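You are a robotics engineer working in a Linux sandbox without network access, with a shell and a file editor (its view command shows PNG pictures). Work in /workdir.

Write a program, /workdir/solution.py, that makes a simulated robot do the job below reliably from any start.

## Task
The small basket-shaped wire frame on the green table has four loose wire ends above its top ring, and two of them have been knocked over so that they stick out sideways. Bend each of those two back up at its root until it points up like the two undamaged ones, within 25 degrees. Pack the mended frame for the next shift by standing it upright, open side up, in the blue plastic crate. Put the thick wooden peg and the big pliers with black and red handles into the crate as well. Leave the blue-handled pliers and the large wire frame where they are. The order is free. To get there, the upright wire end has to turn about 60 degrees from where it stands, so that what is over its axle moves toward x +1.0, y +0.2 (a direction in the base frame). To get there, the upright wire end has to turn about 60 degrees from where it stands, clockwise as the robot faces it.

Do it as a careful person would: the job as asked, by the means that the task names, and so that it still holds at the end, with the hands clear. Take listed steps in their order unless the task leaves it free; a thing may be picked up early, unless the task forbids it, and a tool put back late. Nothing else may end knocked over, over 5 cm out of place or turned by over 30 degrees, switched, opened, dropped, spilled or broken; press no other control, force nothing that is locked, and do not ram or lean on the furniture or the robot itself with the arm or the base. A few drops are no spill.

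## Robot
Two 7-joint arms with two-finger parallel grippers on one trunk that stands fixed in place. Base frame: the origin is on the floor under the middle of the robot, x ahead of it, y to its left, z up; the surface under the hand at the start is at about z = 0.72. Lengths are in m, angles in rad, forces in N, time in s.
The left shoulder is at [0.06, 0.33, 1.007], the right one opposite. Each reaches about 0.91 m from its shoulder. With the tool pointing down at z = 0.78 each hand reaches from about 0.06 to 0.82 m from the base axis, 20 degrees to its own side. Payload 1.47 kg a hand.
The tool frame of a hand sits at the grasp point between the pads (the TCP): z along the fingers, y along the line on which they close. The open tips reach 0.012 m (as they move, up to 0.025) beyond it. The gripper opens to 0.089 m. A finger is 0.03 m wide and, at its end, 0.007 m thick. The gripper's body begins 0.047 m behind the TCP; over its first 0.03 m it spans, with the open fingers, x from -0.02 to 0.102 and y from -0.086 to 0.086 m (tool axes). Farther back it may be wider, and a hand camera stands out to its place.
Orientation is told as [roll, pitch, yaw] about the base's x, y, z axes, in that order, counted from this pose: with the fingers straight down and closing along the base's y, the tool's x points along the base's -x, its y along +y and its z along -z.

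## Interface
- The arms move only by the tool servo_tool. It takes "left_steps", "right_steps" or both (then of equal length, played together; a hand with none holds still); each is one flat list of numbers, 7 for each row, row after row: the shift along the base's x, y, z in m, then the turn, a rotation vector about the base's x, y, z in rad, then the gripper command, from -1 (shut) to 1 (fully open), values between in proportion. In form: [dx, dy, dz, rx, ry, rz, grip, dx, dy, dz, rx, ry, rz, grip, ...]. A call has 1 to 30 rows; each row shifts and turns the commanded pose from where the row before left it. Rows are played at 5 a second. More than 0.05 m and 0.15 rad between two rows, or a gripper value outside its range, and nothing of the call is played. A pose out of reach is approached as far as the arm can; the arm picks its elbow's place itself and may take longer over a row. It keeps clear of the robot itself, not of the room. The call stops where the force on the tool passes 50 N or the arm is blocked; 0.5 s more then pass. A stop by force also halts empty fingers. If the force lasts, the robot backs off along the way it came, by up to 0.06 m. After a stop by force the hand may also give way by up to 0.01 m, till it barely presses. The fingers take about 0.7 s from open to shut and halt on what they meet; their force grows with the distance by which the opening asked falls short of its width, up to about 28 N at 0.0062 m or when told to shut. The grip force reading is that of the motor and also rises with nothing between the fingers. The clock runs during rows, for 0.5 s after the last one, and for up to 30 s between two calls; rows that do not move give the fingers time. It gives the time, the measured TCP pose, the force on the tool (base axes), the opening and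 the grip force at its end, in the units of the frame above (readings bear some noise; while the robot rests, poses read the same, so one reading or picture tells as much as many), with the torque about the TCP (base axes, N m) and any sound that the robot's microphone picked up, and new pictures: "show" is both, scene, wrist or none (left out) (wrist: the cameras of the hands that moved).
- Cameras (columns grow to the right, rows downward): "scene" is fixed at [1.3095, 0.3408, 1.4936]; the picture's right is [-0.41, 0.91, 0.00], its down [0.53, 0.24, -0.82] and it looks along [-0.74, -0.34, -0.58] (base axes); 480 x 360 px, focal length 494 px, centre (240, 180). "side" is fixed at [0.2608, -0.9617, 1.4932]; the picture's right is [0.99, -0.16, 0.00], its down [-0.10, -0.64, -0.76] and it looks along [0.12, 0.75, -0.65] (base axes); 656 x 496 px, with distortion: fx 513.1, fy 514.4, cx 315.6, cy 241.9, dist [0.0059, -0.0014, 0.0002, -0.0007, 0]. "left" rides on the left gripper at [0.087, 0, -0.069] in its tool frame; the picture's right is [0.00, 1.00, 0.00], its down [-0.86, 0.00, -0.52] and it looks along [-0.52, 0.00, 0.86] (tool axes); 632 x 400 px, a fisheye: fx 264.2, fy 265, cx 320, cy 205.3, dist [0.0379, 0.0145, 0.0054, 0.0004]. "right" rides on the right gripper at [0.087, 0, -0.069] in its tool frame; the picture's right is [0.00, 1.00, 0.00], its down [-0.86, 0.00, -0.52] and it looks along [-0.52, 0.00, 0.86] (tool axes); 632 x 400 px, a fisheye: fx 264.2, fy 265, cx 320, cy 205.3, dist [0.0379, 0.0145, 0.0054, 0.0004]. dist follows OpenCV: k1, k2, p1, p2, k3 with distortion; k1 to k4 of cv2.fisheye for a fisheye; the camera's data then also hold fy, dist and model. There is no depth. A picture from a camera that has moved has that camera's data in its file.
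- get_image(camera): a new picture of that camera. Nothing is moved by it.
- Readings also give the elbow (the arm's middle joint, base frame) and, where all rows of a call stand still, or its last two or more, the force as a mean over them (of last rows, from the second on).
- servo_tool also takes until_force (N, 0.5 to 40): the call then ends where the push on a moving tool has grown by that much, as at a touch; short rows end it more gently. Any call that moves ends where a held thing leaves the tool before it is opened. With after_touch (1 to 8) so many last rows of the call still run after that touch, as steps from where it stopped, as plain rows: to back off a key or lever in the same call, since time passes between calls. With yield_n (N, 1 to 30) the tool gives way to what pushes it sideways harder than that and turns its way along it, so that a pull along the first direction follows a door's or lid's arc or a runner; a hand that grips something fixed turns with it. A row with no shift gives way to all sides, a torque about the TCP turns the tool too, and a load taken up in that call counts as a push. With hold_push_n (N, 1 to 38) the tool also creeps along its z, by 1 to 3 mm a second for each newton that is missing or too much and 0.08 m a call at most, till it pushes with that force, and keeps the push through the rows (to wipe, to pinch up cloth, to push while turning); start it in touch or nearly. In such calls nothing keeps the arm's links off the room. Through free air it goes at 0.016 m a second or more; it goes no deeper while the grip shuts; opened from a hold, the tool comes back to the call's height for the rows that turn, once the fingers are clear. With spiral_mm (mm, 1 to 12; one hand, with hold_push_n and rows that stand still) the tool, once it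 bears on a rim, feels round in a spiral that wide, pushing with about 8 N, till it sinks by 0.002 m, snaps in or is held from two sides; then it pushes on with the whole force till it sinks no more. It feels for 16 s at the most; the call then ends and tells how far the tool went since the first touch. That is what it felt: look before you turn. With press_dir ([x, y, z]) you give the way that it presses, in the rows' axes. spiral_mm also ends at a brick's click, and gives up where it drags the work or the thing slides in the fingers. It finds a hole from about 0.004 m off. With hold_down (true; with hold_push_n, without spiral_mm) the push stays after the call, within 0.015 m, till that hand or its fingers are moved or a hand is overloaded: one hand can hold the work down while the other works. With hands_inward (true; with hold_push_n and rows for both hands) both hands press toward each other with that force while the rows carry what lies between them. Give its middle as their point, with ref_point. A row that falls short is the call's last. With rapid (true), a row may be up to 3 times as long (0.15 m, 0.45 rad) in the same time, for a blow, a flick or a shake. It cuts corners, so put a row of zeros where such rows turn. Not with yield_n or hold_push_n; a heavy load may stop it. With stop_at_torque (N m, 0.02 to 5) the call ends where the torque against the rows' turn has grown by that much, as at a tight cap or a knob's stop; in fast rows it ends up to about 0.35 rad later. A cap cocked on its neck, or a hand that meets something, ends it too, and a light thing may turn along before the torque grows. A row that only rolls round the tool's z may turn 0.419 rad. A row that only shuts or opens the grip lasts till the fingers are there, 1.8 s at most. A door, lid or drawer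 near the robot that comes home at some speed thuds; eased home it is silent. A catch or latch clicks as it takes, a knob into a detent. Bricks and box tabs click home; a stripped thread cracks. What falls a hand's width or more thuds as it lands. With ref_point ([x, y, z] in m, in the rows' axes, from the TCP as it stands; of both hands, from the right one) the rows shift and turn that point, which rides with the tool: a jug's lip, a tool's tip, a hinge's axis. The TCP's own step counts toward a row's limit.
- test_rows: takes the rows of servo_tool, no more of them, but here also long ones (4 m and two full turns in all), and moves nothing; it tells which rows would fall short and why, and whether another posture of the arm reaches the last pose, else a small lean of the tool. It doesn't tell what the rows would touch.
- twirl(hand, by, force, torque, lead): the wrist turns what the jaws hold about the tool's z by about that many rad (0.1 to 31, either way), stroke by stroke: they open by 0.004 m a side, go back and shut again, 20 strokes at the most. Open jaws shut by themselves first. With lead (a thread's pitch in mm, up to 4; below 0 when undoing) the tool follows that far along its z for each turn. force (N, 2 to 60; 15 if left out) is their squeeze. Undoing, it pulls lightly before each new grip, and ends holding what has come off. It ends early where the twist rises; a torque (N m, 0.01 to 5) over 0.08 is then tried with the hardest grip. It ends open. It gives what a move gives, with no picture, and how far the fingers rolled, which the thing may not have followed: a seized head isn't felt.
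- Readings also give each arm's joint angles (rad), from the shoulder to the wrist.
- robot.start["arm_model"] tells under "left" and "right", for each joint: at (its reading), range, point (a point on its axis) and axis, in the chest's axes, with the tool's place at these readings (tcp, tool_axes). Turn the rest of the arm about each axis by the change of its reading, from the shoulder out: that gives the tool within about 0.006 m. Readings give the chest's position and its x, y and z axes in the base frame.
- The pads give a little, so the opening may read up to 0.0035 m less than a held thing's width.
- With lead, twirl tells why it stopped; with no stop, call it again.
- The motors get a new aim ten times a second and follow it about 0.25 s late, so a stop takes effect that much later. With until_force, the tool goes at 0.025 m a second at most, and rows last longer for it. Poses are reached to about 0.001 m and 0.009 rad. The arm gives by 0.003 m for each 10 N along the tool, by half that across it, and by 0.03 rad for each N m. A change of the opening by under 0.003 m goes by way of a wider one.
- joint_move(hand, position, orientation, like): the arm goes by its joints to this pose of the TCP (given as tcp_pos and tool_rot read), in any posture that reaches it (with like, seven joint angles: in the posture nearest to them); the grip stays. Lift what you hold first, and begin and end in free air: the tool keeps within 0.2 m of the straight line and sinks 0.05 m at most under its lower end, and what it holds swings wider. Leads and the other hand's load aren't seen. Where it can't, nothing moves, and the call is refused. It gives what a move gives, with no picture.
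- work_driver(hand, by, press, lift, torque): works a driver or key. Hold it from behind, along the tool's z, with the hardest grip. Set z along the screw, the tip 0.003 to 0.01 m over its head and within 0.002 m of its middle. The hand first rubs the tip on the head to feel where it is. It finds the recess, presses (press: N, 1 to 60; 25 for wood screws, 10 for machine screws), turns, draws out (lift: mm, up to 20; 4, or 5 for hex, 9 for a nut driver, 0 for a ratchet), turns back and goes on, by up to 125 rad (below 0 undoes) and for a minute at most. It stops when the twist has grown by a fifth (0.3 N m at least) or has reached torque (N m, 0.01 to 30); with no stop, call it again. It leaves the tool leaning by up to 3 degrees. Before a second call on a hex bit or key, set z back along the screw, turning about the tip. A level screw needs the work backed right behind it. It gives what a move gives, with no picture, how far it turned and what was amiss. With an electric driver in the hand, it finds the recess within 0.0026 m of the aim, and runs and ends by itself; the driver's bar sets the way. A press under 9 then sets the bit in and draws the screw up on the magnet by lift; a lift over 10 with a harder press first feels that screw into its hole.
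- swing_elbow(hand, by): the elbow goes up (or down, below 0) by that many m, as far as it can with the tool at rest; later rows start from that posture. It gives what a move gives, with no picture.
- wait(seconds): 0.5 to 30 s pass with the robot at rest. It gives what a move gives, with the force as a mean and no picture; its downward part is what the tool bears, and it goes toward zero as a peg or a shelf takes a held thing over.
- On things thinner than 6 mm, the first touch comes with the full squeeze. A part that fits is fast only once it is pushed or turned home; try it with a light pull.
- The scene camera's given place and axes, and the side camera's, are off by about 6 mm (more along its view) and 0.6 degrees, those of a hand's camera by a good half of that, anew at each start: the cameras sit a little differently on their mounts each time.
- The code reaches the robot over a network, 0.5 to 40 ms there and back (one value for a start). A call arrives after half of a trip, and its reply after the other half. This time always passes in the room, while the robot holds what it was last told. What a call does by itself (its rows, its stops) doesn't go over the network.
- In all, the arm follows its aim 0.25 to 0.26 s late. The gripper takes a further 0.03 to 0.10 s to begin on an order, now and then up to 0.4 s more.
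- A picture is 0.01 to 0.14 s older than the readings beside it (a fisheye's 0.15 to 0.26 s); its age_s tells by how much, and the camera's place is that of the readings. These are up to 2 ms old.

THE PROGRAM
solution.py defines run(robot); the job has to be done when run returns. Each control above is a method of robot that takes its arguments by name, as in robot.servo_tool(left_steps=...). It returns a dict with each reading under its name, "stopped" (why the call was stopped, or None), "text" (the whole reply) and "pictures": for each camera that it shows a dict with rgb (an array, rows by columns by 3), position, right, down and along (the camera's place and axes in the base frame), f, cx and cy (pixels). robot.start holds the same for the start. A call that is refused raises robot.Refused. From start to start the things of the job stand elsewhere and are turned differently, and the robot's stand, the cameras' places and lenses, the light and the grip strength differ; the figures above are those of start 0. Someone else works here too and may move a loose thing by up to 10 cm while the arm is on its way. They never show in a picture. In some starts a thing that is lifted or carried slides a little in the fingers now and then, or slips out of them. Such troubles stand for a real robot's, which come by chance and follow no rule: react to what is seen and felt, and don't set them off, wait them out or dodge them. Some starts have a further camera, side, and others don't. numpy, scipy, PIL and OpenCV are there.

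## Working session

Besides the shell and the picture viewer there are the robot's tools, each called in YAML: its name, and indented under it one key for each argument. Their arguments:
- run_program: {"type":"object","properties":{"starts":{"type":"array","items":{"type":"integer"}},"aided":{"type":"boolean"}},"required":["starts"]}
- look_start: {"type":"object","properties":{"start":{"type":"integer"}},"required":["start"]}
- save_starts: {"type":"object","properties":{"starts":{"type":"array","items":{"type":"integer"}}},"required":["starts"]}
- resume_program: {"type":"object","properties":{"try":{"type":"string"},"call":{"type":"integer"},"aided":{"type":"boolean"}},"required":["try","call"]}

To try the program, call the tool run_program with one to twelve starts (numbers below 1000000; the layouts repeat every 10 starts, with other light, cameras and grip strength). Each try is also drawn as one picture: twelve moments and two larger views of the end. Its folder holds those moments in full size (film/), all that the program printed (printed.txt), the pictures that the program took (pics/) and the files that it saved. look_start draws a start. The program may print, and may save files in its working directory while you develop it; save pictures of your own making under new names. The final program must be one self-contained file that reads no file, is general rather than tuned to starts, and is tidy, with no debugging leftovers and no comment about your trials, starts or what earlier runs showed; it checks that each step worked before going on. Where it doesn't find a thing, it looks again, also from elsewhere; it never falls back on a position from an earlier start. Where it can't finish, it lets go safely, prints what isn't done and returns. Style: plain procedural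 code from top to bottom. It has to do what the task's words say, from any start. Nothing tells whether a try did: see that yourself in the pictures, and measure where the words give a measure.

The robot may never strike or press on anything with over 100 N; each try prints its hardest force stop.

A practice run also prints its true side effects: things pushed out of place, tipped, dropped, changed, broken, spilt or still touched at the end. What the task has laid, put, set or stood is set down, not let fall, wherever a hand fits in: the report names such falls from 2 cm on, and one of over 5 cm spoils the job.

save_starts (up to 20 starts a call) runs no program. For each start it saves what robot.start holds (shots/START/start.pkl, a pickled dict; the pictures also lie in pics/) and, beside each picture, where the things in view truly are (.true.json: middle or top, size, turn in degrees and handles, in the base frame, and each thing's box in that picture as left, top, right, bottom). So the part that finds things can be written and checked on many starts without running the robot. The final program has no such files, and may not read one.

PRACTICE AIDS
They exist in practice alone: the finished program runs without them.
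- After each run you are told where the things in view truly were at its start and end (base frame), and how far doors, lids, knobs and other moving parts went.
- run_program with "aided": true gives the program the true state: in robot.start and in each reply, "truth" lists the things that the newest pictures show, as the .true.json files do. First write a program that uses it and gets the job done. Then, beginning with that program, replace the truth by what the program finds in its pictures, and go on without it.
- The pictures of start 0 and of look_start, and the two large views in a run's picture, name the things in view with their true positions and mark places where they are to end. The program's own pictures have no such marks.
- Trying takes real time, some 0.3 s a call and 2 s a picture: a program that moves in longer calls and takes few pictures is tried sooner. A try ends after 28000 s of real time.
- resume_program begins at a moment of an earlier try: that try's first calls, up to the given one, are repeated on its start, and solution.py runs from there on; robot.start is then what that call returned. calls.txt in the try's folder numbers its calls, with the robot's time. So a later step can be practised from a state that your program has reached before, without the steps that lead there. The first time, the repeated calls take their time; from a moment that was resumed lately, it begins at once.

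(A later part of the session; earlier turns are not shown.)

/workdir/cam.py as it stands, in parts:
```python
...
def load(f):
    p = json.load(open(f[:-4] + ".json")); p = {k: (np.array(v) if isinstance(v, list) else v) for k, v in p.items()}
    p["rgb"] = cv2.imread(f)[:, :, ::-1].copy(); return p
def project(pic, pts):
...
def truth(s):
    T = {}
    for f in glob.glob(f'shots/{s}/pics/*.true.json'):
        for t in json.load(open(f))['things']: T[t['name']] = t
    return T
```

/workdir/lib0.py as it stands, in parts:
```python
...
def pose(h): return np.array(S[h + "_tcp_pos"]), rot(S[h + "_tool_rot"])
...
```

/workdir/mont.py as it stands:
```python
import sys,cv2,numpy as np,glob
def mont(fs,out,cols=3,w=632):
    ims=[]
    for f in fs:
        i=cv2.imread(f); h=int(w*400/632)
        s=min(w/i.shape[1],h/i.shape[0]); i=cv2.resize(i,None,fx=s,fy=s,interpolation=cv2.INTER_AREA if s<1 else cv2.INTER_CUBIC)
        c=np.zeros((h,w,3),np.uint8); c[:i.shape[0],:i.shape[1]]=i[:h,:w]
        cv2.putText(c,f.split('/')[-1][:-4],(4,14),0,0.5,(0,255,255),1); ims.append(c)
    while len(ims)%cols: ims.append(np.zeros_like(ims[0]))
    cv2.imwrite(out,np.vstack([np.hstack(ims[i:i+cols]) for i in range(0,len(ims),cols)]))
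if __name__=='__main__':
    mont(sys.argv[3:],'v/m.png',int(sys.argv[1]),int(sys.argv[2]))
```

run_program:
  starts: [20,21,22,23,24,25,26,27,28,29]
  aided: true

```text
start 20: the program ran to its end; ended at 36 s after 29 calls; force stops 0; side effects: none; picture: runs/006_start20/film.png
truly, at the start (base frame, m): small started wire frame middle [0.64, -0.05, 0.77], turned 180.0 degrees; crate top [0.681, 0.259, 0.733], turned 180.0 degrees; thick wooden mandrel middle [0.37, -0.233, 0.78], turned 87.0 degrees; combination pliers middle [0.423, -0.469, 0.728], turned -98.0 degrees
truly, at the end (base frame, m): small started wire frame middle [0.64, -0.05, 0.77], turned 180.0 degrees; crate top [0.681, 0.259, 0.733], turned 180.0 degrees; thick wooden mandrel middle [0.37, -0.233, 0.78], turned 87.0 degrees; combination pliers middle [0.423, -0.469, 0.728], turned -98.0 degrees; pliers handle middle [0.451, -0.459, 0.728], turned to 1.0 degrees (shut 0.0, open 32.0); straight wire end tip middle [0.593, -0.398, 0.869], turned to -0.0 degrees (shut 0.0, open 178.0); straight wire end middle middle [0.599, -0.404, 0.86], turned to -0.0 degrees (shut 0.0, open 178.0); straight wire end middle [0.605, -0.408, 0.855], turned to -0.0 degrees (shut 0.0, open 178.0); large wire frame middle [0.706, -0.566, 0.87], turned 180.0 degrees; upright wire end tip middle [0.507, -0.082, 0.845], turned to -0.0 degrees (shut 0.0, open 178.0); upright wire end middle middle [0.531, -0.076, 0.833], turned to -0.0 degrees (shut 0.0, open 178.0); long cut length of wire middle [0.37, 0.345, 0.721]; upright wire end tip middle [0.661, -0.138, 0.879], turned to -0.0 degrees (shut 0.0, open 178.0); short cut length of wire middle [0.404, 0.31, 0.721]; middle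 cut length of wire middle [0.439, 0.33, 0.721]
truly, parts that move: raised wire end tip turns from 0 (shut) to 178 (open) degrees: -0 at the start, -0 to -0 on the way, -0 at the end; pliers handle turns from 0 (shut) to 32 (open) degrees: 1 at the start, 1 to 6 on the way, 1 at the end; upright wire end tip turns from 0 (shut) to 178 (open) degrees: -0 at the start, -0 to -0 on the way, -0 at the end; upright wire end middle turns from 0 (shut) to 178 (open) degrees: 0 at the start, 0 to 0 on the way, -0 at the end; pliers handle turns from 0 (shut) to 32 (open) degrees: 6 at the start, 6 to 6 on the way, 6 at the end; pliers handle turns from 0 (shut) to 32 (open) degrees: 1 at the start, 1 to 1 on the way, 1 at the end; raised wire end middle turns from 0 (shut) to 178 (open) degrees: 0 at the start, 0 to 0 on the way, 0 at the end; raised wire end turns from 0 (shut) to 178 (open) degrees: -0 at the start, -0 to -0 on the way, -0 at the end

start 21: the program ran to its end; ended at 41 s after 29 calls; force stops 0; side effects: none; picture: runs/006_start21/film.png
truly, at the start (base frame, m): small started wire frame middle [0.64, 0.05, 0.77], turned 180.0 degrees; crate top [0.681, 0.359, 0.733], turned 180.0 degrees; thick wooden mandrel middle [0.737, -0.137, 0.78], turned -18.0 degrees; combination pliers middle [0.397, -0.518, 0.728], turned 86.0 degrees; raised wire end tip middle [0.614, -0.393, 0.987], turned to -0.0 degrees (shut 0.0, open 178.0); raised wire end middle middle [0.595, -0.408, 0.977], turned to 0.0 degrees (shut 0.0, open 178.0); small blue pliers middle [0.419, 0.1, 0.727], turned -85.0 degrees; pliers handle middle [0.443, 0.112, 0.726], turned to 6.0 degrees (shut 0.0, open 32.0)
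truly, at the end (base frame, m): small started wire frame middle [0.64, 0.05, 0.77], turned 180.0 degrees; crate top [0.681, 0.359, 0.733], turned 180.0 degrees; thick wooden mandrel middle [0.737, -0.137, 0.78], turned -18.0 degrees; combination pliers middle [0.397, -0.518, 0.728], turned 86.0 degrees; pliers handle middle [0.37, -0.53, 0.728], turned to 1.0 degrees (shut 0.0, open 32.0); straight wire end middle middle [0.599, -0.304, 0.86], turned to -0.0 degrees (shut 0.0, open 178.0); straight wire end tip middle [0.593, -0.298, 0.869], turned to -0.0 degrees (shut 0.0, open 178.0); straight wire end middle [0.605, -0.308, 0.855], turned to -0.0 degrees (shut 0.0, open 178.0); large wire frame middle [0.706, -0.466, 0.87], turned 180.0 degrees; loose rib end middle middle [0.689, -0.652, 0.758], turned to -0.0 degrees (shut 0.0, open 178.0); loose rib end tip middle [0.68, -0.68, 0.76], turned to -0.0 degrees (shut 0.0, open 178.0); loose rib end middle middle [0.709, -0.673, 0.756], turned to -0.0 degrees (shut 0.0, open 178.0); loose rib end middle [0.726, -0.642, 0.766], turned to -0.0 degrees (shut 0.0, open 178.0); loose rib end tip middle [0.707, -0.711, 0.752], turned to -0.0 degrees (shut 0.0, open 178.0); loose rib end middle middle [0.733, -0.675, 0.771], turned to -0.0 degrees (shut 0.0, open 178.0); long cut length of wire middle [0.37, 0.445, 0.721]
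truly, parts that move: raised wire end tip turns from 0 (shut) to 178 (open) degrees: -0 at the start, -0 to -0 on the way, -0 at the end; raised wire end middle turns from 0 (shut) to 178 (open) degrees: 0 at the start, 0 to 0 on the way, 0 at the end; pliers handle turns from 0 (shut) to 32 (open) degrees: 6 at the start, 1 to 6 on the way, 1 at the end; pliers handle turns from 0 (shut) to 32 (open) degrees: 6 at the start, 6 to 6 on the way, 6 at the end; pliers handle turns from 0 (shut) to 32 (open) degrees: 1 at the start, 1 to 1 on the way, 1 at the end; upright wire end tip turns from 0 (shut) to 178 (open) degrees: -0 at the start, -0 to -0 on the way, -0 at the end; upright wire end tip turns from 0 (shut) to 178 (open) degrees: -0 at the start, -0 to -0 on the way, -0 at the end; upright wire end middle turns from 0 (shut) to 178 (open) degrees: 0 at the start, 0 to 0 on the way, 0 at the end

start 22: the program ran to its end; ended at 37 s after 29 calls; force stops 0; side effects: none; picture: runs/006_start22/film.png
truly, at the start (base frame, m): small started wire frame middle [0.59, 0.0, 0.77], turned 180.0 degrees; crate top [0.631, 0.309, 0.733], turned 180.0 degrees; thick wooden mandrel middle [0.625, -0.155, 0.78], turned -143.0 degrees; combination pliers middle [0.364, -0.282, 0.728], turned -82.0 degrees; upright wire end tip middle [0.556, 0.141, 0.85], turned to -0.0 degrees (shut 0.0, open 178.0); upright wire end middle middle [0.563, 0.113, 0.836], turned to 0.0 degrees (shut 0.0, open 178.0); raised wire end tip middle [0.564, -0.443, 0.987], turned to -0.0 degrees (shut 0.0, open 178.0); small blue pliers middle [0.369, 0.05, 0.727], turned -85.0 degrees; pliers handle middle [0.393, 0.062, 0.726], turned to 6.0 degrees (shut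 0.0, open 32.0); raised wire end middle middle [0.545, -0.458, 0.977], turned to 0.0 degrees (shut 0.0, open 178.0); pliers handle middle [0.388, -0.264, 0.728], turned to 1.0 degrees (shut 0.0, open 32.0); short cut length of wire middle [0.354, 0.36, 0.721]; middle cut length of wire middle [0.389, 0.38, 0.721]
truly, at the end (base frame, m): small started wire frame middle [0.59, 0.0, 0.77], turned 180.0 degrees; crate top [0.631, 0.309, 0.733], turned 180.0 degrees; thick wooden mandrel middle [0.625, -0.155, 0.78], turned -143.0 degrees; combination pliers middle [0.364, -0.282, 0.728], turned -82.0 degrees; pliers handle middle [0.388, -0.264, 0.728], turned to 1.0 degrees (shut 0.0, open 32.0); straight wire end tip middle [0.543, -0.348, 0.869], turned to -0.0 degrees (shut 0.0, open 178.0); straight wire end middle middle [0.549, -0.354, 0.86], turned to -0.0 degrees (shut 0.0, open 178.0); straight wire end middle [0.555, -0.358, 0.855], turned to -0.0 degrees (shut 0.0, open 178.0); upright wire end tip middle [0.457, -0.032, 0.845], turned to -0.0 degrees (shut 0.0, open 178.0); upright wire end middle middle [0.481, -0.026, 0.833], turned to -0.0 degrees (shut 0.0, open 178.0); raised wire end middle middle [0.545, -0.458, 0.977], turned to 0.0 degrees (shut 0.0, open 178.0); raised wire end tip middle [0.564, -0.443, 0.987], turned to -0.0 degrees (shut 0.0, open 178.0); upright wire end middle middle [0.61, -0.085, 0.851], turned to -0.0 degrees (shut 0.0, open 178.0); upright wire end tip middle [0.611, -0.088, 0.879], turned to -0.0 degrees (shut 0.0, open 178.0); small blue pliers middle [0.369, 0.05, 0.727], turned -85.0 degrees; pliers handle middle [0.393, 0.062, 0.726], turned to 6.0 degrees (shut 0.0, open 32.0)
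truly, parts that move: upright wire end tip turns from 0 (shut) to 178 (open) degrees: -0 at the start, -0 to -0 on the way, -0 at the end; upright wire end middle turns from 0 (shut) to 178 (open) degrees: 0 at the start, 0 to 0 on the way, -0 at the end; raised wire end tip turns from 0 (shut) to 178 (open) degrees: -0 at the start, -0 to -0 on the way, -0 at the end; pliers handle turns from 0 (shut) to 32 (open) degrees: 6 at the start, 6 to 6 on the way, 6 at the end; raised wire end middle turns from 0 (shut) to 178 (open) degrees: 0 at the start, 0 to 0 on the way, 0 at the end; pliers handle turns from 0 (shut) to 32 (open) degrees: 1 at the start, 1 to 1 on the way, 1 at the end; pliers handle turns from 0 (shut) to 32 (open) degrees: 6 at the start, 1 to 6 on the way, 1 at the end; upright wire end tip turns from 0 (shut) to 178 (open) degrees: -0 at the start, -0 to -0 on the way, -0 at the end

start 23: the program ran to its end; ended at 38 s after 29 calls; force stops 0; side effects: none; picture: runs/006_start23/film.png
truly, at the start (base frame, m): small started wire frame middle [0.54, 0.0, 0.77], turned 180.0 degrees; crate top [0.581, 0.309, 0.733], turned 180.0 degrees; thick wooden mandrel middle [0.574, -0.229, 0.78], turned 136.0 degrees; combination pliers middle [0.298, -0.547, 0.728], turned -63.0 degrees; raised wire end tip middle [0.514, -0.443, 0.987], turned to -0.0 degrees (shut 0.0, open 178.0); raised wire end middle middle [0.495, -0.458, 0.977], turned to 0.0 degrees (shut 0.0, open 178.0); pliers handle middle [0.343, 0.062, 0.726], turned to 6.0 degrees (shut 0.0, open 32.0); small blue pliers middle [0.319, 0.05, 0.727], turned -85.0 degrees
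truly, at the end (base frame, m): small started wire frame middle [0.54, 0.0, 0.77], turned 180.0 degrees; crate top [0.581, 0.309, 0.733], turned 180.0 degrees; thick wooden mandrel middle [0.574, -0.229, 0.78], turned 136.0 degrees; combination pliers middle [0.298, -0.547, 0.728], turned -63.0 degrees; pliers handle middle [0.315, -0.523, 0.728], turned to 1.0 degrees (shut 0.0, open 32.0); straight wire end middle middle [0.499, -0.354, 0.86], turned to -0.0 degrees (shut 0.0, open 178.0); straight wire end tip middle [0.493, -0.348, 0.869], turned to -0.0 degrees (shut 0.0, open 178.0); straight wire end middle [0.505, -0.358, 0.855], turned to -0.0 degrees (shut 0.0, open 178.0); large wire frame middle [0.606, -0.516, 0.87], turned 180.0 degrees; long cut length of wire middle [0.27, 0.395, 0.721]; middle cut length of wire middle [0.339, 0.38, 0.721]; short cut length of wire middle [0.304, 0.36, 0.721]
truly, parts that move: raised wire end tip turns from 0 (shut) to 178 (open) degrees: -0 at the start, -0 to -0 on the way, -0 at the end; raised wire end middle turns from 0 (shut) to 178 (open) degrees: 0 at the start, 0 to 0 on the way, 0 at the end; pliers handle turns from 0 (shut) to 32 (open) degrees: 6 at the start, 1 to 6 on the way, 1 at the end; upright wire end turns from 0 (shut) to 178 (open) degrees: -60 at the start, -60 to -60 on the way, -60 at the end; upright wire end tip turns from 0 (shut) to 178 (open) degrees: -0 at the start, -0 to -0 on the way, -0 at the end; upright wire end middle turns from 0 (shut) to 178 (open) degrees: 0 at the start, 0 to 0 on the way, 0 at the end; upright wire end tip turns from 0 (shut) to 178 (open) degrees: -0 at the start, -0 to -0 on the way, -0 at the end; upright wire end middle turns from 0 (shut) to 178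 (open) degrees: -0 at the start, -0 to -0 on the way, -0 at the end

start 24: the program ran to its end; ended at 34 s after 29 calls; force stops 0; side effects: none; picture: runs/006_start24/film.png
truly, at the start (base frame, m): small started wire frame middle [0.54, 0.0, 0.77], turned 180.0 degrees; crate top [0.581, 0.309, 0.733], turned 180.0 degrees; thick wooden mandrel middle [0.529, -0.196, 0.78], turned 122.0 degrees; combination pliers middle [0.261, -0.501, 0.728], turned -91.0 degrees; raised wire end tip middle [0.514, -0.443, 0.987], turned to -0.0 degrees (shut 0.0, open 178.0); pliers handle middle [0.343, 0.062, 0.726], turned to 6.0 degrees (shut 0.0, open 32.0); small blue pliers middle [0.319, 0.05, 0.727], turned -85.0 degrees; plastic crate middle [0.581, 0.308, 0.806], turned 180.0 degrees; short cut length of wire middle [0.304, 0.36, 0.721]; middle cut length of wire middle [0.339, 0.38, 0.721]
truly, at the end (base frame, m): small started wire frame middle [0.54, 0.0, 0.77], turned 180.0 degrees; crate top [0.581, 0.309, 0.733], turned 180.0 degrees; thick wooden mandrel middle [0.529, -0.196, 0.78], turned 122.0 degrees; combination pliers middle [0.261, -0.501, 0.728], turned -91.0 degrees; pliers handle middle [0.287, -0.487, 0.728], turned to 1.0 degrees (shut 0.0, open 32.0); straight wire end tip middle [0.493, -0.348, 0.869], turned to -0.0 degrees (shut 0.0, open 178.0); straight wire end middle middle [0.499, -0.354, 0.86], turned to -0.0 degrees (shut 0.0, open 178.0); straight wire end middle [0.505, -0.358, 0.855], turned to -0.0 degrees (shut 0.0, open 178.0); large wire frame middle [0.606, -0.516, 0.87], turned 180.0 degrees; long cut length of wire middle [0.27, 0.395, 0.721]; middle cut length of wire middle [0.339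, 0.38, 0.721]; short cut length of wire middle [0.304, 0.36, 0.721]; loose rib end middle middle [0.589, -0.702, 0.758], turned to -0.0 degrees (shut 0.0, open 178.0); loose rib end tip middle [0.58, -0.73, 0.76], turned to -0.0 degrees (shut 0.0, open 178.0); wire S-hook middle [0.41, 0.62, 0.722], turned -55.0 degrees; loose rib end middle [0.626, -0.692, 0.766], turned to -0.0 degrees (shut 0.0, open 178.0)
truly, parts that move: raised wire end tip turns from 0 (shut) to 178 (open) degrees: -0 at the start, -0 to -0 on the way, -0 at the end; pliers handle turns from 0 (shut) to 32 (open) degrees: 6 at the start, 1 to 6 on the way, 1 at the end; short hooked wire end middle turns from 0 (shut) to 178 (open) degrees: 0 at the start, 0 to 0 on the way, 0 at the end; long hooked wire end tip turns from 0 (shut) to 178 (open) degrees: 0 at the start, 0 to 0 on the way, 0 at the end; long hooked wire end middle turns from 0 (shut) to 178 (open) degrees: 0 at the start, 0 to 0 on the way, 0 at the end; pliers handle turns from 0 (shut) to 32 (open) degrees: 6 at the start, 6 to 6 on the way, 6 at the end; pliers handle turns from 0 (shut) to 32 (open) degrees: 1 at the start, 1 to 1 on the way, 1 at the end; upright wire end tip turns from 0 (shut) to 178 (open) degrees: -0 at the start, -0 to -0 on the way, -0 at the end

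start 25: the program ran to its end; ended at 36 s after 29 calls; force stops 0; side effects: none; picture: runs/006_start25/film.png
truly, at the start (base frame, m): small started wire frame middle [0.66, -0.125, 0.77], turned 164.0 degrees; crate top [0.711, 0.233, 0.733], turned 173.0 degrees; thick wooden mandrel middle [0.415, -0.231, 0.78], turned -4.0 degrees; combination pliers middle [0.394, -0.612, 0.728], turned -94.0 degrees; small blue pliers middle [0.419, 0.0, 0.727], turned -85.0 degrees; pliers handle middle [0.443, 0.012, 0.726], turned to 6.0 degrees (shut 0.0, open 32.0)
truly, at the end (base frame, m): small started wire frame middle [0.66, -0.125, 0.77], turned 164.0 degrees; crate top [0.711, 0.233, 0.733], turned 173.0 degrees; thick wooden mandrel middle [0.415, -0.231, 0.78], turned -4.0 degrees; combination pliers middle [0.394, -0.612, 0.728], turned -94.0 degrees; pliers handle middle [0.42, -0.599, 0.728], turned to 1.0 degrees (shut 0.0, open 32.0); straight wire end middle middle [0.599, -0.404, 0.86], turned to -0.0 degrees (shut 0.0, open 178.0); straight wire end tip middle [0.593, -0.398, 0.869], turned to -0.0 degrees (shut 0.0, open 178.0); large wire frame middle [0.706, -0.566, 0.87], turned 180.0 degrees; loose rib end middle middle [0.689, -0.752, 0.758], turned to -0.0 degrees (shut 0.0, open 178.0); loose rib end tip middle [0.68, -0.78, 0.76], turned to -0.0 degrees (shut 0.0, open 178.0); loose rib end middle middle [0.709, -0.773, 0.756], turned to -0.0 degrees (shut 0.0, open 178.0); loose rib end middle [0.726, -0.742, 0.766], turned to -0.0 degrees (shut 0.0, open 178.0); loose rib end tip middle [0.707, -0.811, 0.752], turned to -0.0 degrees (shut 0.0, open 178.0); loose rib end middle middle [0.733, -0.775, 0.771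], turned to -0.0 degrees (shut 0.0, open 178.0); long cut length of wire middle [0.37, 0.345, 0.721]; loose rib end middle middle [0.753, -0.761, 0.761], turned to 0.0 degrees (shut 0.0, open 178.0)
truly, parts that move: pliers handle turns from 0 (shut) to 32 (open) degrees: 6 at the start, 1 to 6 on the way, 1 at the end; raised wire end middle turns from 0 (shut) to 178 (open) degrees: 0 at the start, 0 to 0 on the way, 0 at the end; raised wire end tip turns from 0 (shut) to 178 (open) degrees: -0 at the start, -0 to -0 on the way, -0 at the end; upright wire end tip turns from 0 (shut) to 178 (open) degrees: -0 at the start, -0 to -0 on the way, -0 at the end; raised wire end turns from 0 (shut) to 178 (open) degrees: -0 at the start, -0 to -0 on the way, -0 at the end; short hooked wire end middle turns from 0 (shut) to 178 (open) degrees: 0 at the start, 0 to 0 on the way, 0 at the end; upright wire end turns from 0 (shut) to 178 (open) degrees: -60 at the start, -60 to -60 on the way, -60 at the end; upright wire end tip turns from 0 (shut) to 178 (open) degrees: -0 at the start, -0 to -0 on the way, -0 at the end

start 26: the program ran to its end; ended at 38 s after 29 calls; force stops 0; side effects: none; picture: runs/006_start26/film.png
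truly, at the start (base frame, m): small started wire frame middle [0.54, 0.05, 0.77], turned 180.0 degrees; crate top [0.581, 0.359, 0.733], turned 180.0 degrees; thick wooden mandrel middle [0.571, -0.105, 0.78], turned 142.0 degrees; combination pliers middle [0.315, -0.305, 0.728], turned -89.0 degrees; upright wire end middle middle [0.513, 0.163, 0.836], turned to 0.0 degrees (shut 0.0, open 178.0); raised wire end tip middle [0.514, -0.393, 0.987], turned to -0.0 degrees (shut 0.0, open 178.0); raised wire end middle middle [0.495, -0.408, 0.977], turned to 0.0 degrees (shut 0.0, open 178.0); pliers handle middle [0.343, 0.112, 0.726], turned to 6.0 degrees (shut 0.0, open 32.0); small blue pliers middle [0.319, 0.1, 0.727], turned -85.0 degrees; plastic crate middle [0.581, 0.358, 0.806], turned 180.0 degrees
truly, at the end (base frame, m): small started wire frame middle [0.54, 0.05, 0.77], turned 180.0 degrees; crate top [0.581, 0.359, 0.733], turned 180.0 degrees; thick wooden mandrel middle [0.571, -0.105, 0.78], turned 142.0 degrees; combination pliers middle [0.315, -0.305, 0.728], turned -89.0 degrees; pliers handle middle [0.341, -0.291, 0.728], turned to 1.0 degrees (shut 0.0, open 32.0); straight wire end tip middle [0.493, -0.298, 0.869], turned to -0.0 degrees (shut 0.0, open 178.0); straight wire end middle middle [0.499, -0.304, 0.86], turned to -0.0 degrees (shut 0.0, open 178.0); straight wire end middle [0.505, -0.308, 0.855], turned to -0.0 degrees (shut 0.0, open 178.0); upright wire end tip middle [0.407, 0.018, 0.845], turned to -0.0 degrees (shut 0.0, open 178.0); upright wire end middle middle [0.431, 0.024, 0.833], turned to -0.0 degrees (shut 0.0, open 178.0); large wire frame middle [0.606, -0.466, 0.87], turned 180.0 degrees; upright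 wire end tip middle [0.561, -0.038, 0.879], turned to -0.0 degrees (shut 0.0, open 178.0); long cut length of wire middle [0.27, 0.445, 0.721]; short cut length of wire middle [0.304, 0.41, 0.721]; middle cut length of wire middle [0.339, 0.43, 0.721]; small blue pliers middle [0.319, 0.1, 0.727], turned -85.0 degrees
truly, parts that move: upright wire end middle turns from 0 (shut) to 178 (open) degrees: 0 at the start, 0 to 0 on the way, -0 at the end; raised wire end tip turns from 0 (shut) to 178 (open) degrees: -0 at the start, -0 to -0 on the way, -0 at the end; raised wire end middle turns from 0 (shut) to 178 (open) degrees: 0 at the start, 0 to 0 on the way, 0 at the end; pliers handle turns from 0 (shut) to 32 (open) degrees: 6 at the start, 1 to 6 on the way, 1 at the end; pliers handle turns from 0 (shut) to 32 (open) degrees: 6 at the start, 6 to 6 on the way, 6 at the end; pliers handle turns from 0 (shut) to 32 (open) degrees: 1 at the start, 1 to 1 on the way, 1 at the end; upright wire end turns from 0 (shut) to 178 (open) degrees: -60 at the start, -60 to -60 on the way, -60 at the end; upright wire end tip turns from 0 (shut) to 178 (open) degrees: -0 at the start, -0 to -0 on the way, -0 at the end

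start 27: the program ran to its end; ended at 35 s after 29 calls; force stops 0; side effects: none; picture: runs/006_start27/film.png
truly, at the start (base frame, m): small started wire frame middle [0.567, -0.018, 0.77], turned 172.0 degrees; crate top [0.631, 0.309, 0.733], turned 180.0 degrees; thick wooden mandrel middle [0.664, -0.195, 0.78], turned 72.0 degrees; combination pliers middle [0.346, -0.542, 0.728], turned -81.0 degrees; raised wire end tip middle [0.564, -0.443, 0.987], turned to -0.0 degrees (shut 0.0, open 178.0); raised wire end middle middle [0.545, -0.458, 0.977], turned to 0.0 degrees (shut 0.0, open 178.0)
truly, at the end (base frame, m): small started wire frame middle [0.567, -0.018, 0.77], turned 172.0 degrees; crate top [0.631, 0.309, 0.733], turned 180.0 degrees; thick wooden mandrel middle [0.664, -0.195, 0.78], turned 72.0 degrees; combination pliers middle [0.346, -0.542, 0.728], turned -81.0 degrees; pliers handle middle [0.369, -0.524, 0.728], turned to 1.0 degrees (shut 0.0, open 32.0); straight wire end middle middle [0.549, -0.354, 0.86], turned to -0.0 degrees (shut 0.0, open 178.0); straight wire end tip middle [0.543, -0.348, 0.869], turned to -0.0 degrees (shut 0.0, open 178.0); large wire frame middle [0.656, -0.516, 0.87], turned 180.0 degrees; loose rib end middle middle [0.639, -0.702, 0.758], turned to -0.0 degrees (shut 0.0, open 178.0); loose rib end tip middle [0.63, -0.73, 0.76], turned to -0.0 degrees (shut 0.0, open 178.0); loose rib end middle middle [0.659, -0.723, 0.756], turned to -0.0 degrees (shut 0.0, open 178.0); long cut length of wire middle [0.32, 0.395, 0.721]; short cut length of wire middle [0.354, 0.36, 0.721]; middle cut length of wire middle [0.389, 0.38, 0.721]; loose rib end tip middle [0.657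, -0.761, 0.752], turned to -0.0 degrees (shut 0.0, open 178.0); loose rib end tip middle [0.691, -0.768, 0.777], turned to -0.0 degrees (shut 0.0, open 178.0)
truly, parts that move: raised wire end tip turns from 0 (shut) to 178 (open) degrees: -0 at the start, -0 to -0 on the way, -0 at the end; raised wire end middle turns from 0 (shut) to 178 (open) degrees: 0 at the start, 0 to 0 on the way, 0 at the end; pliers handle turns from 0 (shut) to 32 (open) degrees: 1 at the start, 1 to 6 on the way, 1 at the end; long hooked wire end tip turns from 0 (shut) to 178 (open) degrees: 0 at the start, 0 to 0 on the way, 0 at the end; long hooked wire end middle turns from 0 (shut) to 178 (open) degrees: 0 at the start, 0 to 0 on the way, 0 at the end; upright wire end tip turns from 0 (shut) to 178 (open) degrees: -0 at the start, -0 to -0 on the way, -0 at the end; upright wire end tip turns from 0 (shut) to 178 (open) degrees: -0 at the start, -0 to -0 on the way, -0 at the end; upright wire end middle turns from 0 (shut) to 178 (open) degrees: 0 at the start, 0 to 0 on the way, 0 at the end

start 28: the program ran to its end; ended at 35 s after 29 calls; force stops 0; side effects: none; picture: runs/006_start28/film.png
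truly, at the start (base frame, m): small started wire frame middle [0.54, 0.0, 0.77], turned 180.0 degrees; crate top [0.581, 0.309, 0.733], turned 180.0 degrees; thick wooden mandrel middle [0.31, -0.09, 0.78], turned 34.0 degrees; combination pliers middle [0.294, -0.616, 0.728], turned -122.0 degrees; raised wire end tip middle [0.514, -0.443, 0.987], turned to -0.0 degrees (shut 0.0, open 178.0); raised wire end middle middle [0.495, -0.458, 0.977], turned to 0.0 degrees (shut 0.0, open 178.0)
truly, at the end (base frame, m): small started wire frame middle [0.54, 0.0, 0.77], turned 180.0 degrees; crate top [0.581, 0.309, 0.733], turned 180.0 degrees; thick wooden mandrel middle [0.31, -0.09, 0.78], turned 34.0 degrees; combination pliers middle [0.294, -0.616, 0.728], turned -122.0 degrees; pliers handle middle [0.324, -0.618, 0.728], turned to 1.0 degrees (shut 0.0, open 32.0); raised wire end middle middle [0.495, -0.458, 0.977], turned to 0.0 degrees (shut 0.0, open 178.0); raised wire end tip middle [0.514, -0.443, 0.987], turned to -0.0 degrees (shut 0.0, open 178.0); straight wire end middle middle [0.499, -0.354, 0.86], turned to -0.0 degrees (shut 0.0, open 178.0); straight wire end tip middle [0.493, -0.348, 0.869], turned to -0.0 degrees (shut 0.0, open 178.0); large wire frame middle [0.606, -0.516, 0.87], turned 180.0 degrees; long cut length of wire middle [0.27, 0.395, 0.721]; middle cut length of wire middle [0.339, 0.38, 0.721]; short cut length of wire middle [0.304, 0.36, 0.721]; wire S-hook middle [0.41, 0.62, 0.722], turned -55.0 degrees
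truly, parts that move: raised wire end tip turns from 0 (shut) to 178 (open) degrees: -0 at the start, -0 to -0 on the way, -0 at the end; raised wire end middle turns from 0 (shut) to 178 (open) degrees: 0 at the start, 0 to 0 on the way, 0 at the end; upright wire end tip turns from 0 (shut) to 178 (open) degrees: -0 at the start, -0 to -0 on the way, -0 at the end; upright wire end middle turns from 0 (shut) to 178 (open) degrees: 0 at the start, 0 to 0 on the way, 0 at the end; upright wire end tip turns from 0 (shut) to 178 (open) degrees: -0 at the start, -0 to -0 on the way, -0 at the end; upright wire end middle turns from 0 (shut) to 178 (open) degrees: -0 at the start, -0 to -0 on the way, -0 at the end; upright wire end tip turns from 0 (shut) to 178 (open) degrees: -0 at the start, -0 to -0 on the way, -0 at the end; pliers handle turns from 0 (shut) to 32 (open) degrees: 6 at the start, 1 to 6 on the way, 1 at the end

start 29: the program ran to its end; ended at 38 s after 29 calls; force stops 0; side effects: none; picture: runs/006_start29/film.png
truly, at the start (base frame, m): small started wire frame middle [0.59, 0.0, 0.77], turned 180.0 degrees; crate top [0.631, 0.309, 0.733], turned 180.0 degrees; thick wooden mandrel middle [0.656, -0.262, 0.78], turned -155.0 degrees; combination pliers middle [0.365, -0.469, 0.728], turned 92.0 degrees; raised wire end tip middle [0.564, -0.443, 0.987], turned to -0.0 degrees (shut 0.0, open 178.0); raised wire end middle middle [0.545, -0.458, 0.977], turned to 0.0 degrees (shut 0.0, open 178.0)
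truly, at the end (base frame, m): small started wire frame middle [0.59, 0.0, 0.77], turned 180.0 degrees; crate top [0.631, 0.309, 0.733], turned 180.0 degrees; thick wooden mandrel middle [0.656, -0.262, 0.78], turned -155.0 degrees; combination pliers middle [0.365, -0.469, 0.728], turned 92.0 degrees; pliers handle middle [0.34, -0.484, 0.728], turned to 1.0 degrees (shut 0.0, open 32.0); straight wire end tip middle [0.543, -0.348, 0.869], turned to -0.0 degrees (shut 0.0, open 178.0); straight wire end middle middle [0.549, -0.354, 0.86], turned to -0.0 degrees (shut 0.0, open 178.0); large wire frame middle [0.656, -0.516, 0.87], turned 180.0 degrees; long cut length of wire middle [0.32, 0.395, 0.721]; short cut length of wire middle [0.354, 0.36, 0.721]; middle cut length of wire middle [0.389, 0.38, 0.721]
truly, parts that move: raised wire end tip turns from 0 (shut) to 178 (open) degrees: -0 at the start, -0 to -0 on the way, -0 at the end; raised wire end middle turns from 0 (shut) to 178 (open) degrees: 0 at the start, 0 to 0 on the way, 0 at the end; pliers handle turns from 0 (shut) to 32 (open) degrees: 1 at the start, 1 to 6 on the way, 1 at the end; upright wire end tip turns from 0 (shut) to 178 (open) degrees: -0 at the start, -0 to -0 on the way, -0 at the end; upright wire end tip turns from 0 (shut) to 178 (open) degrees: -0 at the start, -0 to -0 on the way, -0 at the end; upright wire end middle turns from 0 (shut) to 178 (open) degrees: 0 at the start, 0 to 0 on the way, 0 at the end; upright wire end tip turns from 0 (shut) to 178 (open) degrees: -0 at the start, -0 to -0 on the way, -0 at the end; pliers handle turns from 0 (shut) to 32 (open) degrees: 6 at the start, 6 to 6 on the way, 6 at the end
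```

save_starts:
  starts: [30,31,32,33,34,35,36,37,38,39,40,41,42,43,44,45,46,47,48,49]

```text
shots/30: start.pkl, pics/000_scene.true.json, pics/000_right.true.json, pics/000_left.true.json, pics/000_side.true.json
shots/31: start.pkl, pics/000_scene.true.json, pics/000_right.true.json, pics/000_left.true.json, pics/000_side.true.json
shots/32: start.pkl, pics/000_scene.true.json, pics/000_right.true.json, pics/000_left.true.json, pics/000_side.true.json
shots/33: start.pkl, pics/000_scene.true.json, pics/000_right.true.json, pics/000_left.true.json, pics/000_side.true.json
shots/34: start.pkl, pics/000_scene.true.json, pics/000_right.true.json, pics/000_left.true.json, pics/000_side.true.json
shots/35: start.pkl, pics/000_scene.true.json, pics/000_right.true.json, pics/000_left.true.json, pics/000_side.true.json
shots/36: start.pkl, pics/000_scene.true.json, pics/000_right.true.json, pics/000_left.true.json, pics/000_side.true.json
shots/37: start.pkl, pics/000_scene.true.json, pics/000_right.true.json, pics/000_left.true.json, pics/000_side.true.json
shots/38: start.pkl, pics/000_scene.true.json, pics/000_right.true.json, pics/000_left.true.json, pics/000_side.true.json
shots/39: start.pkl, pics/000_scene.true.json, pics/000_right.true.json, pics/000_left.true.json, pics/000_side.true.json
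shots/40: start.pkl, pics/000_scene.true.json, pics/000_right.true.json, pics/000_left.true.json, pics/000_side.true.json
shots/41: start.pkl, pics/000_scene.true.json, pics/000_right.true.json, pics/000_left.true.json, pics/000_side.true.json
shots/42: start.pkl, pics/000_scene.true.json, pics/000_right.true.json, pics/000_left.true.json, pics/000_side.true.json
shots/43: start.pkl, pics/000_scene.true.json, pics/000_right.true.json, pics/000_left.true.json, pics/000_side.true.json
shots/44: start.pkl, pics/000_scene.true.json, pics/000_right.true.json, pics/000_left.true.json, pics/000_side.true.json
shots/45: start.pkl, pics/000_scene.true.json, pics/000_right.true.json, pics/000_left.true.json, pics/000_side.true.json
shots/46: start.pkl, pics/000_scene.true.json, pics/000_right.true.json, pics/000_left.true.json, pics/000_side.true.json
shots/47: start.pkl, pics/000_scene.true.json, pics/000_right.true.json, pics/000_left.true.json, pics/000_side.true.json
shots/48: start.pkl, pics/000_scene.true.json, pics/000_right.true.json, pics/000_left.true.json, pics/000_side.true.json
shots/49: start.pkl, pics/000_scene.true.json, pics/000_right.true.json, pics/000_left.true.json, pics/000_side.true.json
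```

```bash
cd /workdir
cat > t4.py <<'E'
from cam import *
rows=[]
for s in (20,23,25,28):
    D=pickle.load(open(f'runs/006_start{s}/pics.pkl','rb'))
    ims=[cv2.resize(p['rgb'][:,:,::-1],(316,200),interpolation=cv2.INTER_AREA) for p in D['pics']]
    rows+= [np.hstack(ims[:6]),np.hstack(ims[6:])]
cv2.imwrite('v/m.png',np.vstack(rows))
E
python3 t4.py; cat runs/006*/printed.txt
```

```text
(no output)
```

View /workdir/v/m.png

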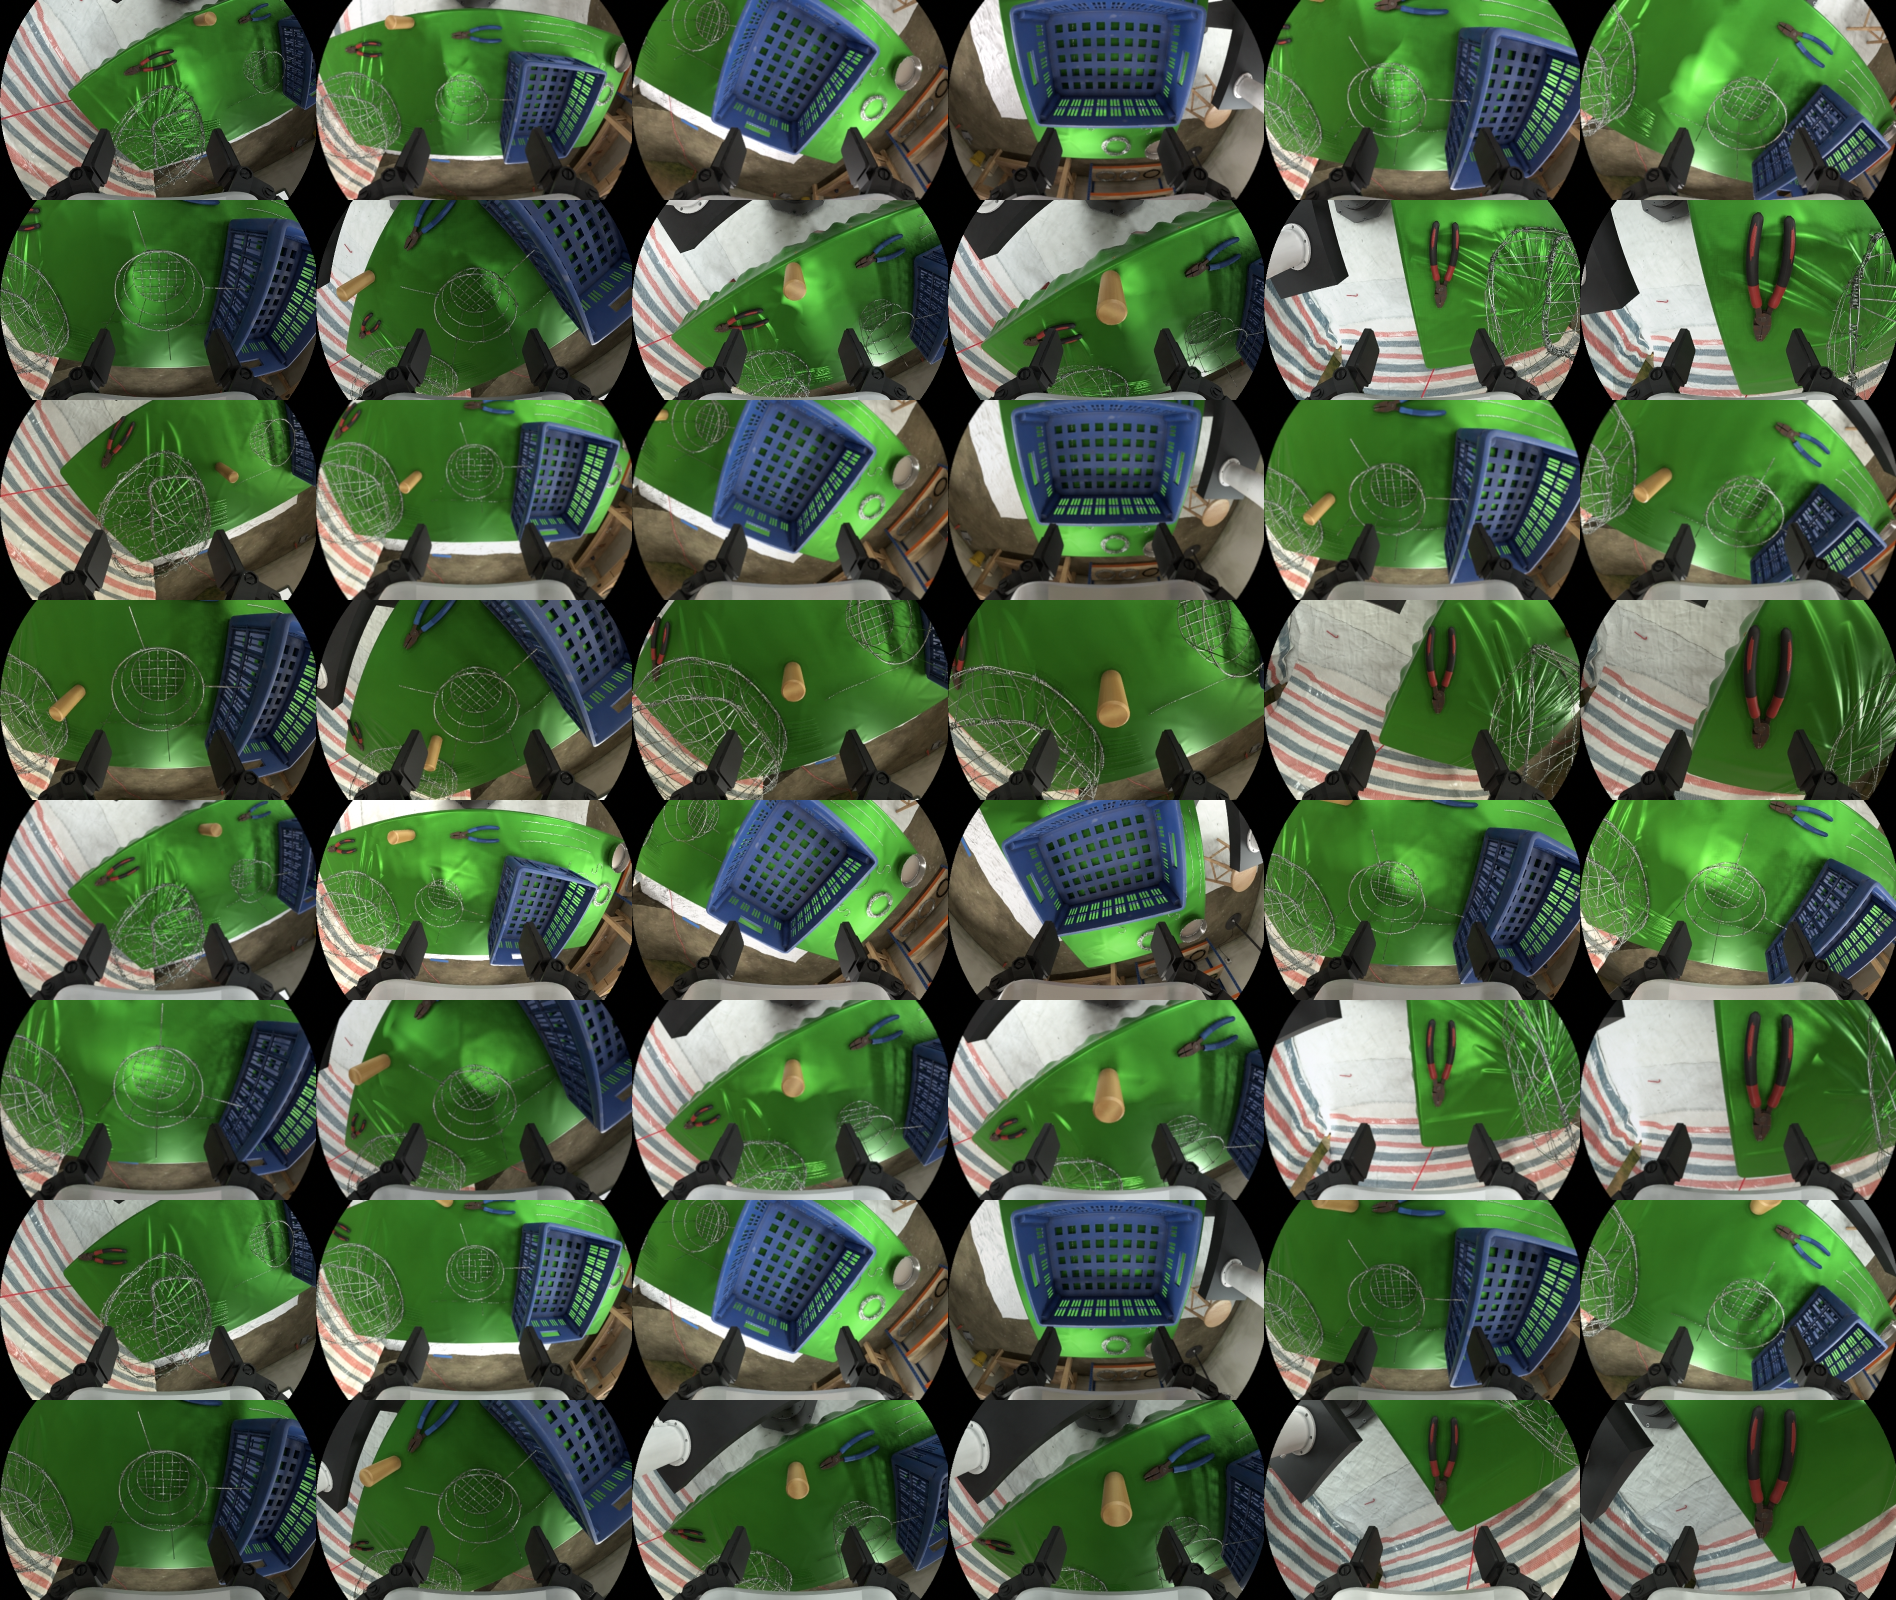

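```bash
cd /workdir; cat > t5.py <<'E'
from cam import *
out=[]
for s in (20,21,23,25,26,29):
    D=pickle.load(open(f'runs/006_start{s}/pics.pkl','rb'))
    t=D['T']['combination pliers']; c=np.array(t['centre']); a=np.radians(t['yaw'])
    p=D['pics'][-1]
    U,V=np.meshgrid(np.arange(-0.13,0.13,0.0005),np.arange(0.06,-0.06,-0.0005))
    P=np.stack([c[0]+U*np.cos(a)-V*np.sin(a),c[1]+U*np.sin(a)+V*np.cos(a),0*U+0.73],-1)
    uv=project(p,P).astype(np.float32)
    im=cv2.remap(p['rgb'][:,:,::-1].copy(),uv[...,0],uv[...,1],cv2.INTER_CUBIC)
    for x in np.arange(-0.12,0.121,0.01):
        for y in np.arange(-0.06,0.06,0.01):
            im[int(round((0.06-y)/.0005))%240,int(round((x+.13)/.0005))]=255
            if abs(x)<1e-6 or abs(y)<1e-6: cv2.circle(im,(int(round((x+.13)/.0005)),int(round((0.06-y)/.0005))),1,(0,255,255),-1)
    out.append(im)
    if s==20: print([x for x in p['truth'] if 'pliers' in x['name']])
cv2.imwrite('v/m.png',np.vstack([np.hstack(out[:3]),np.hstack(out[3:])]))
# colour stats
def samp(p,P):
    uv=project(p,P); u,v=int(uv[0]),int(uv[1])
    if not(3<u<628 and 3<v<396): return None
    return p['rgb'][v-1:v+2,u-1:u+2].reshape(-1,3).mean(0).astype(int)
for s in list(range(30,50)):
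    d=pickle.load(open(f'shots/{s}/start.pkl','rb')); T=truth(s); p=d['pictures']['right']
    g=np.array(T['thick wooden mandrel']['centre']); t=T['combination pliers']; c=np.array(t['centre']); a=np.radians(t['yaw']); k=np.array(T['crate']['top'])
    im=p['rgb'].astype(float); b=[x for x in json.load(open(f'shots/{s}/pics/000_right.true.json'))['things'] if x['name']=='combination pliers'][0].get('box')
    q=im[b[1]:b[3],b[0]:b[2]].reshape(-1,3); q=q[np.argsort(q[:,1]-q[:,0])[:20]].mean(0).astype(int)
    print(s,'peg',samp(p,g),samp(p,g+[0,0,.06]),'red',q,'crate',samp(p,k+[-0.1,-0.15,0.15]),'table',samp(p,np.array([k[0]-0.17,k[1]-0.45,0.72])))
E
python3 t5.py
```

```text
[{'name': 'combination pliers', 'centre': [0.423, -0.469, 0.728], 'size': [0.21, 0.048, 0.019], 'yaw': -98.0, 'tilt': 0, 'foot_top_z': [0.719, 0.738]}, {'name': 'pliers handle', 'centre': [0.451, -0.459, 0.728], 'moves': 'turns', 'axis': [0.0, 0.0, -1.0], 'pivot': [0.425, -0.521, 0.728], 'now': 1.0, 'shut_open': [0.0, 32.0]}]
30 peg [113  92  60] [135 110  72] red [108  43  39] crate [27 38 61] table [33 76 22]
31 peg [81 66 36] [147 123  87] red [109  41  37] crate [23 34 52] table [42 97 30]
32 peg [101  85  51] [186 156 104] red [150  66  62] crate [28 42 68] table [ 47 109  33]
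33 peg [87 66 38] [148 112  70] red [117  46  42] crate [17 23 39] table [ 65 133  42]
34 peg [105  84  49] [139 111  69] red [122  47  43] crate [24 33 51] table [ 53 119  40]
35 peg [131 109  80] [137 116  89] red [125  53  54] crate [27 35 46] table [33 80 26]
36 peg [130 102  58] [198 159 101] red [152  56  50] crate [ 57  72 104] table [ 47 104  29]
37 peg [89 74 43] [145 122  82] red [114  45  40] crate [27 40 63] table [ 48 108  34]
38 peg [139 101  56] [158 123  74] red [108  37  31] crate [36 44 62] table [37 79 19]
39 peg [130 104  65] [179 145  96] red [155  67  67] crate [29 40 62] table [ 47 105  34]
40 peg [129 103  70] [144 118  79] red [98 38 35] crate [22 32 51] table [38 89 26]
41 peg [90 72 40] [153 126  86] red [136  59  57] crate [26 39 63] table [ 46 105  34]
42 peg [136 109  69] [197 160 106] red [169  71  68] crate [38 51 81] table [ 76 165  56]
43 peg [123 100  59] [159 130  86] red [127  53  51] crate [ 74  93 138] table [ 47 108  33]
44 peg [110  92  55] [160 138  92] red [120  48  45] crate [26 40 66] table [ 53 125  41]
45 peg [108  80  48] [134 105  71] red [113  41  37] crate [14 24 38] table [29 65 16]
46 peg [84 70 40] [130 105  65] red [106  40  36] crate [19 30 45] table [ 53 124  37]
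47 peg [109  81  45] [164 129  84] red [122  44  39] crate [26 33 49] table [38 82 22]
48 peg [132 103  70] [141 112  76] red [141  58  53] crate [23 33 53] table [ 59 131  41]
49 peg [101  78  46] [176 132  82] red [121  45  40] crate [57 67 97] table [40 85 22]
```

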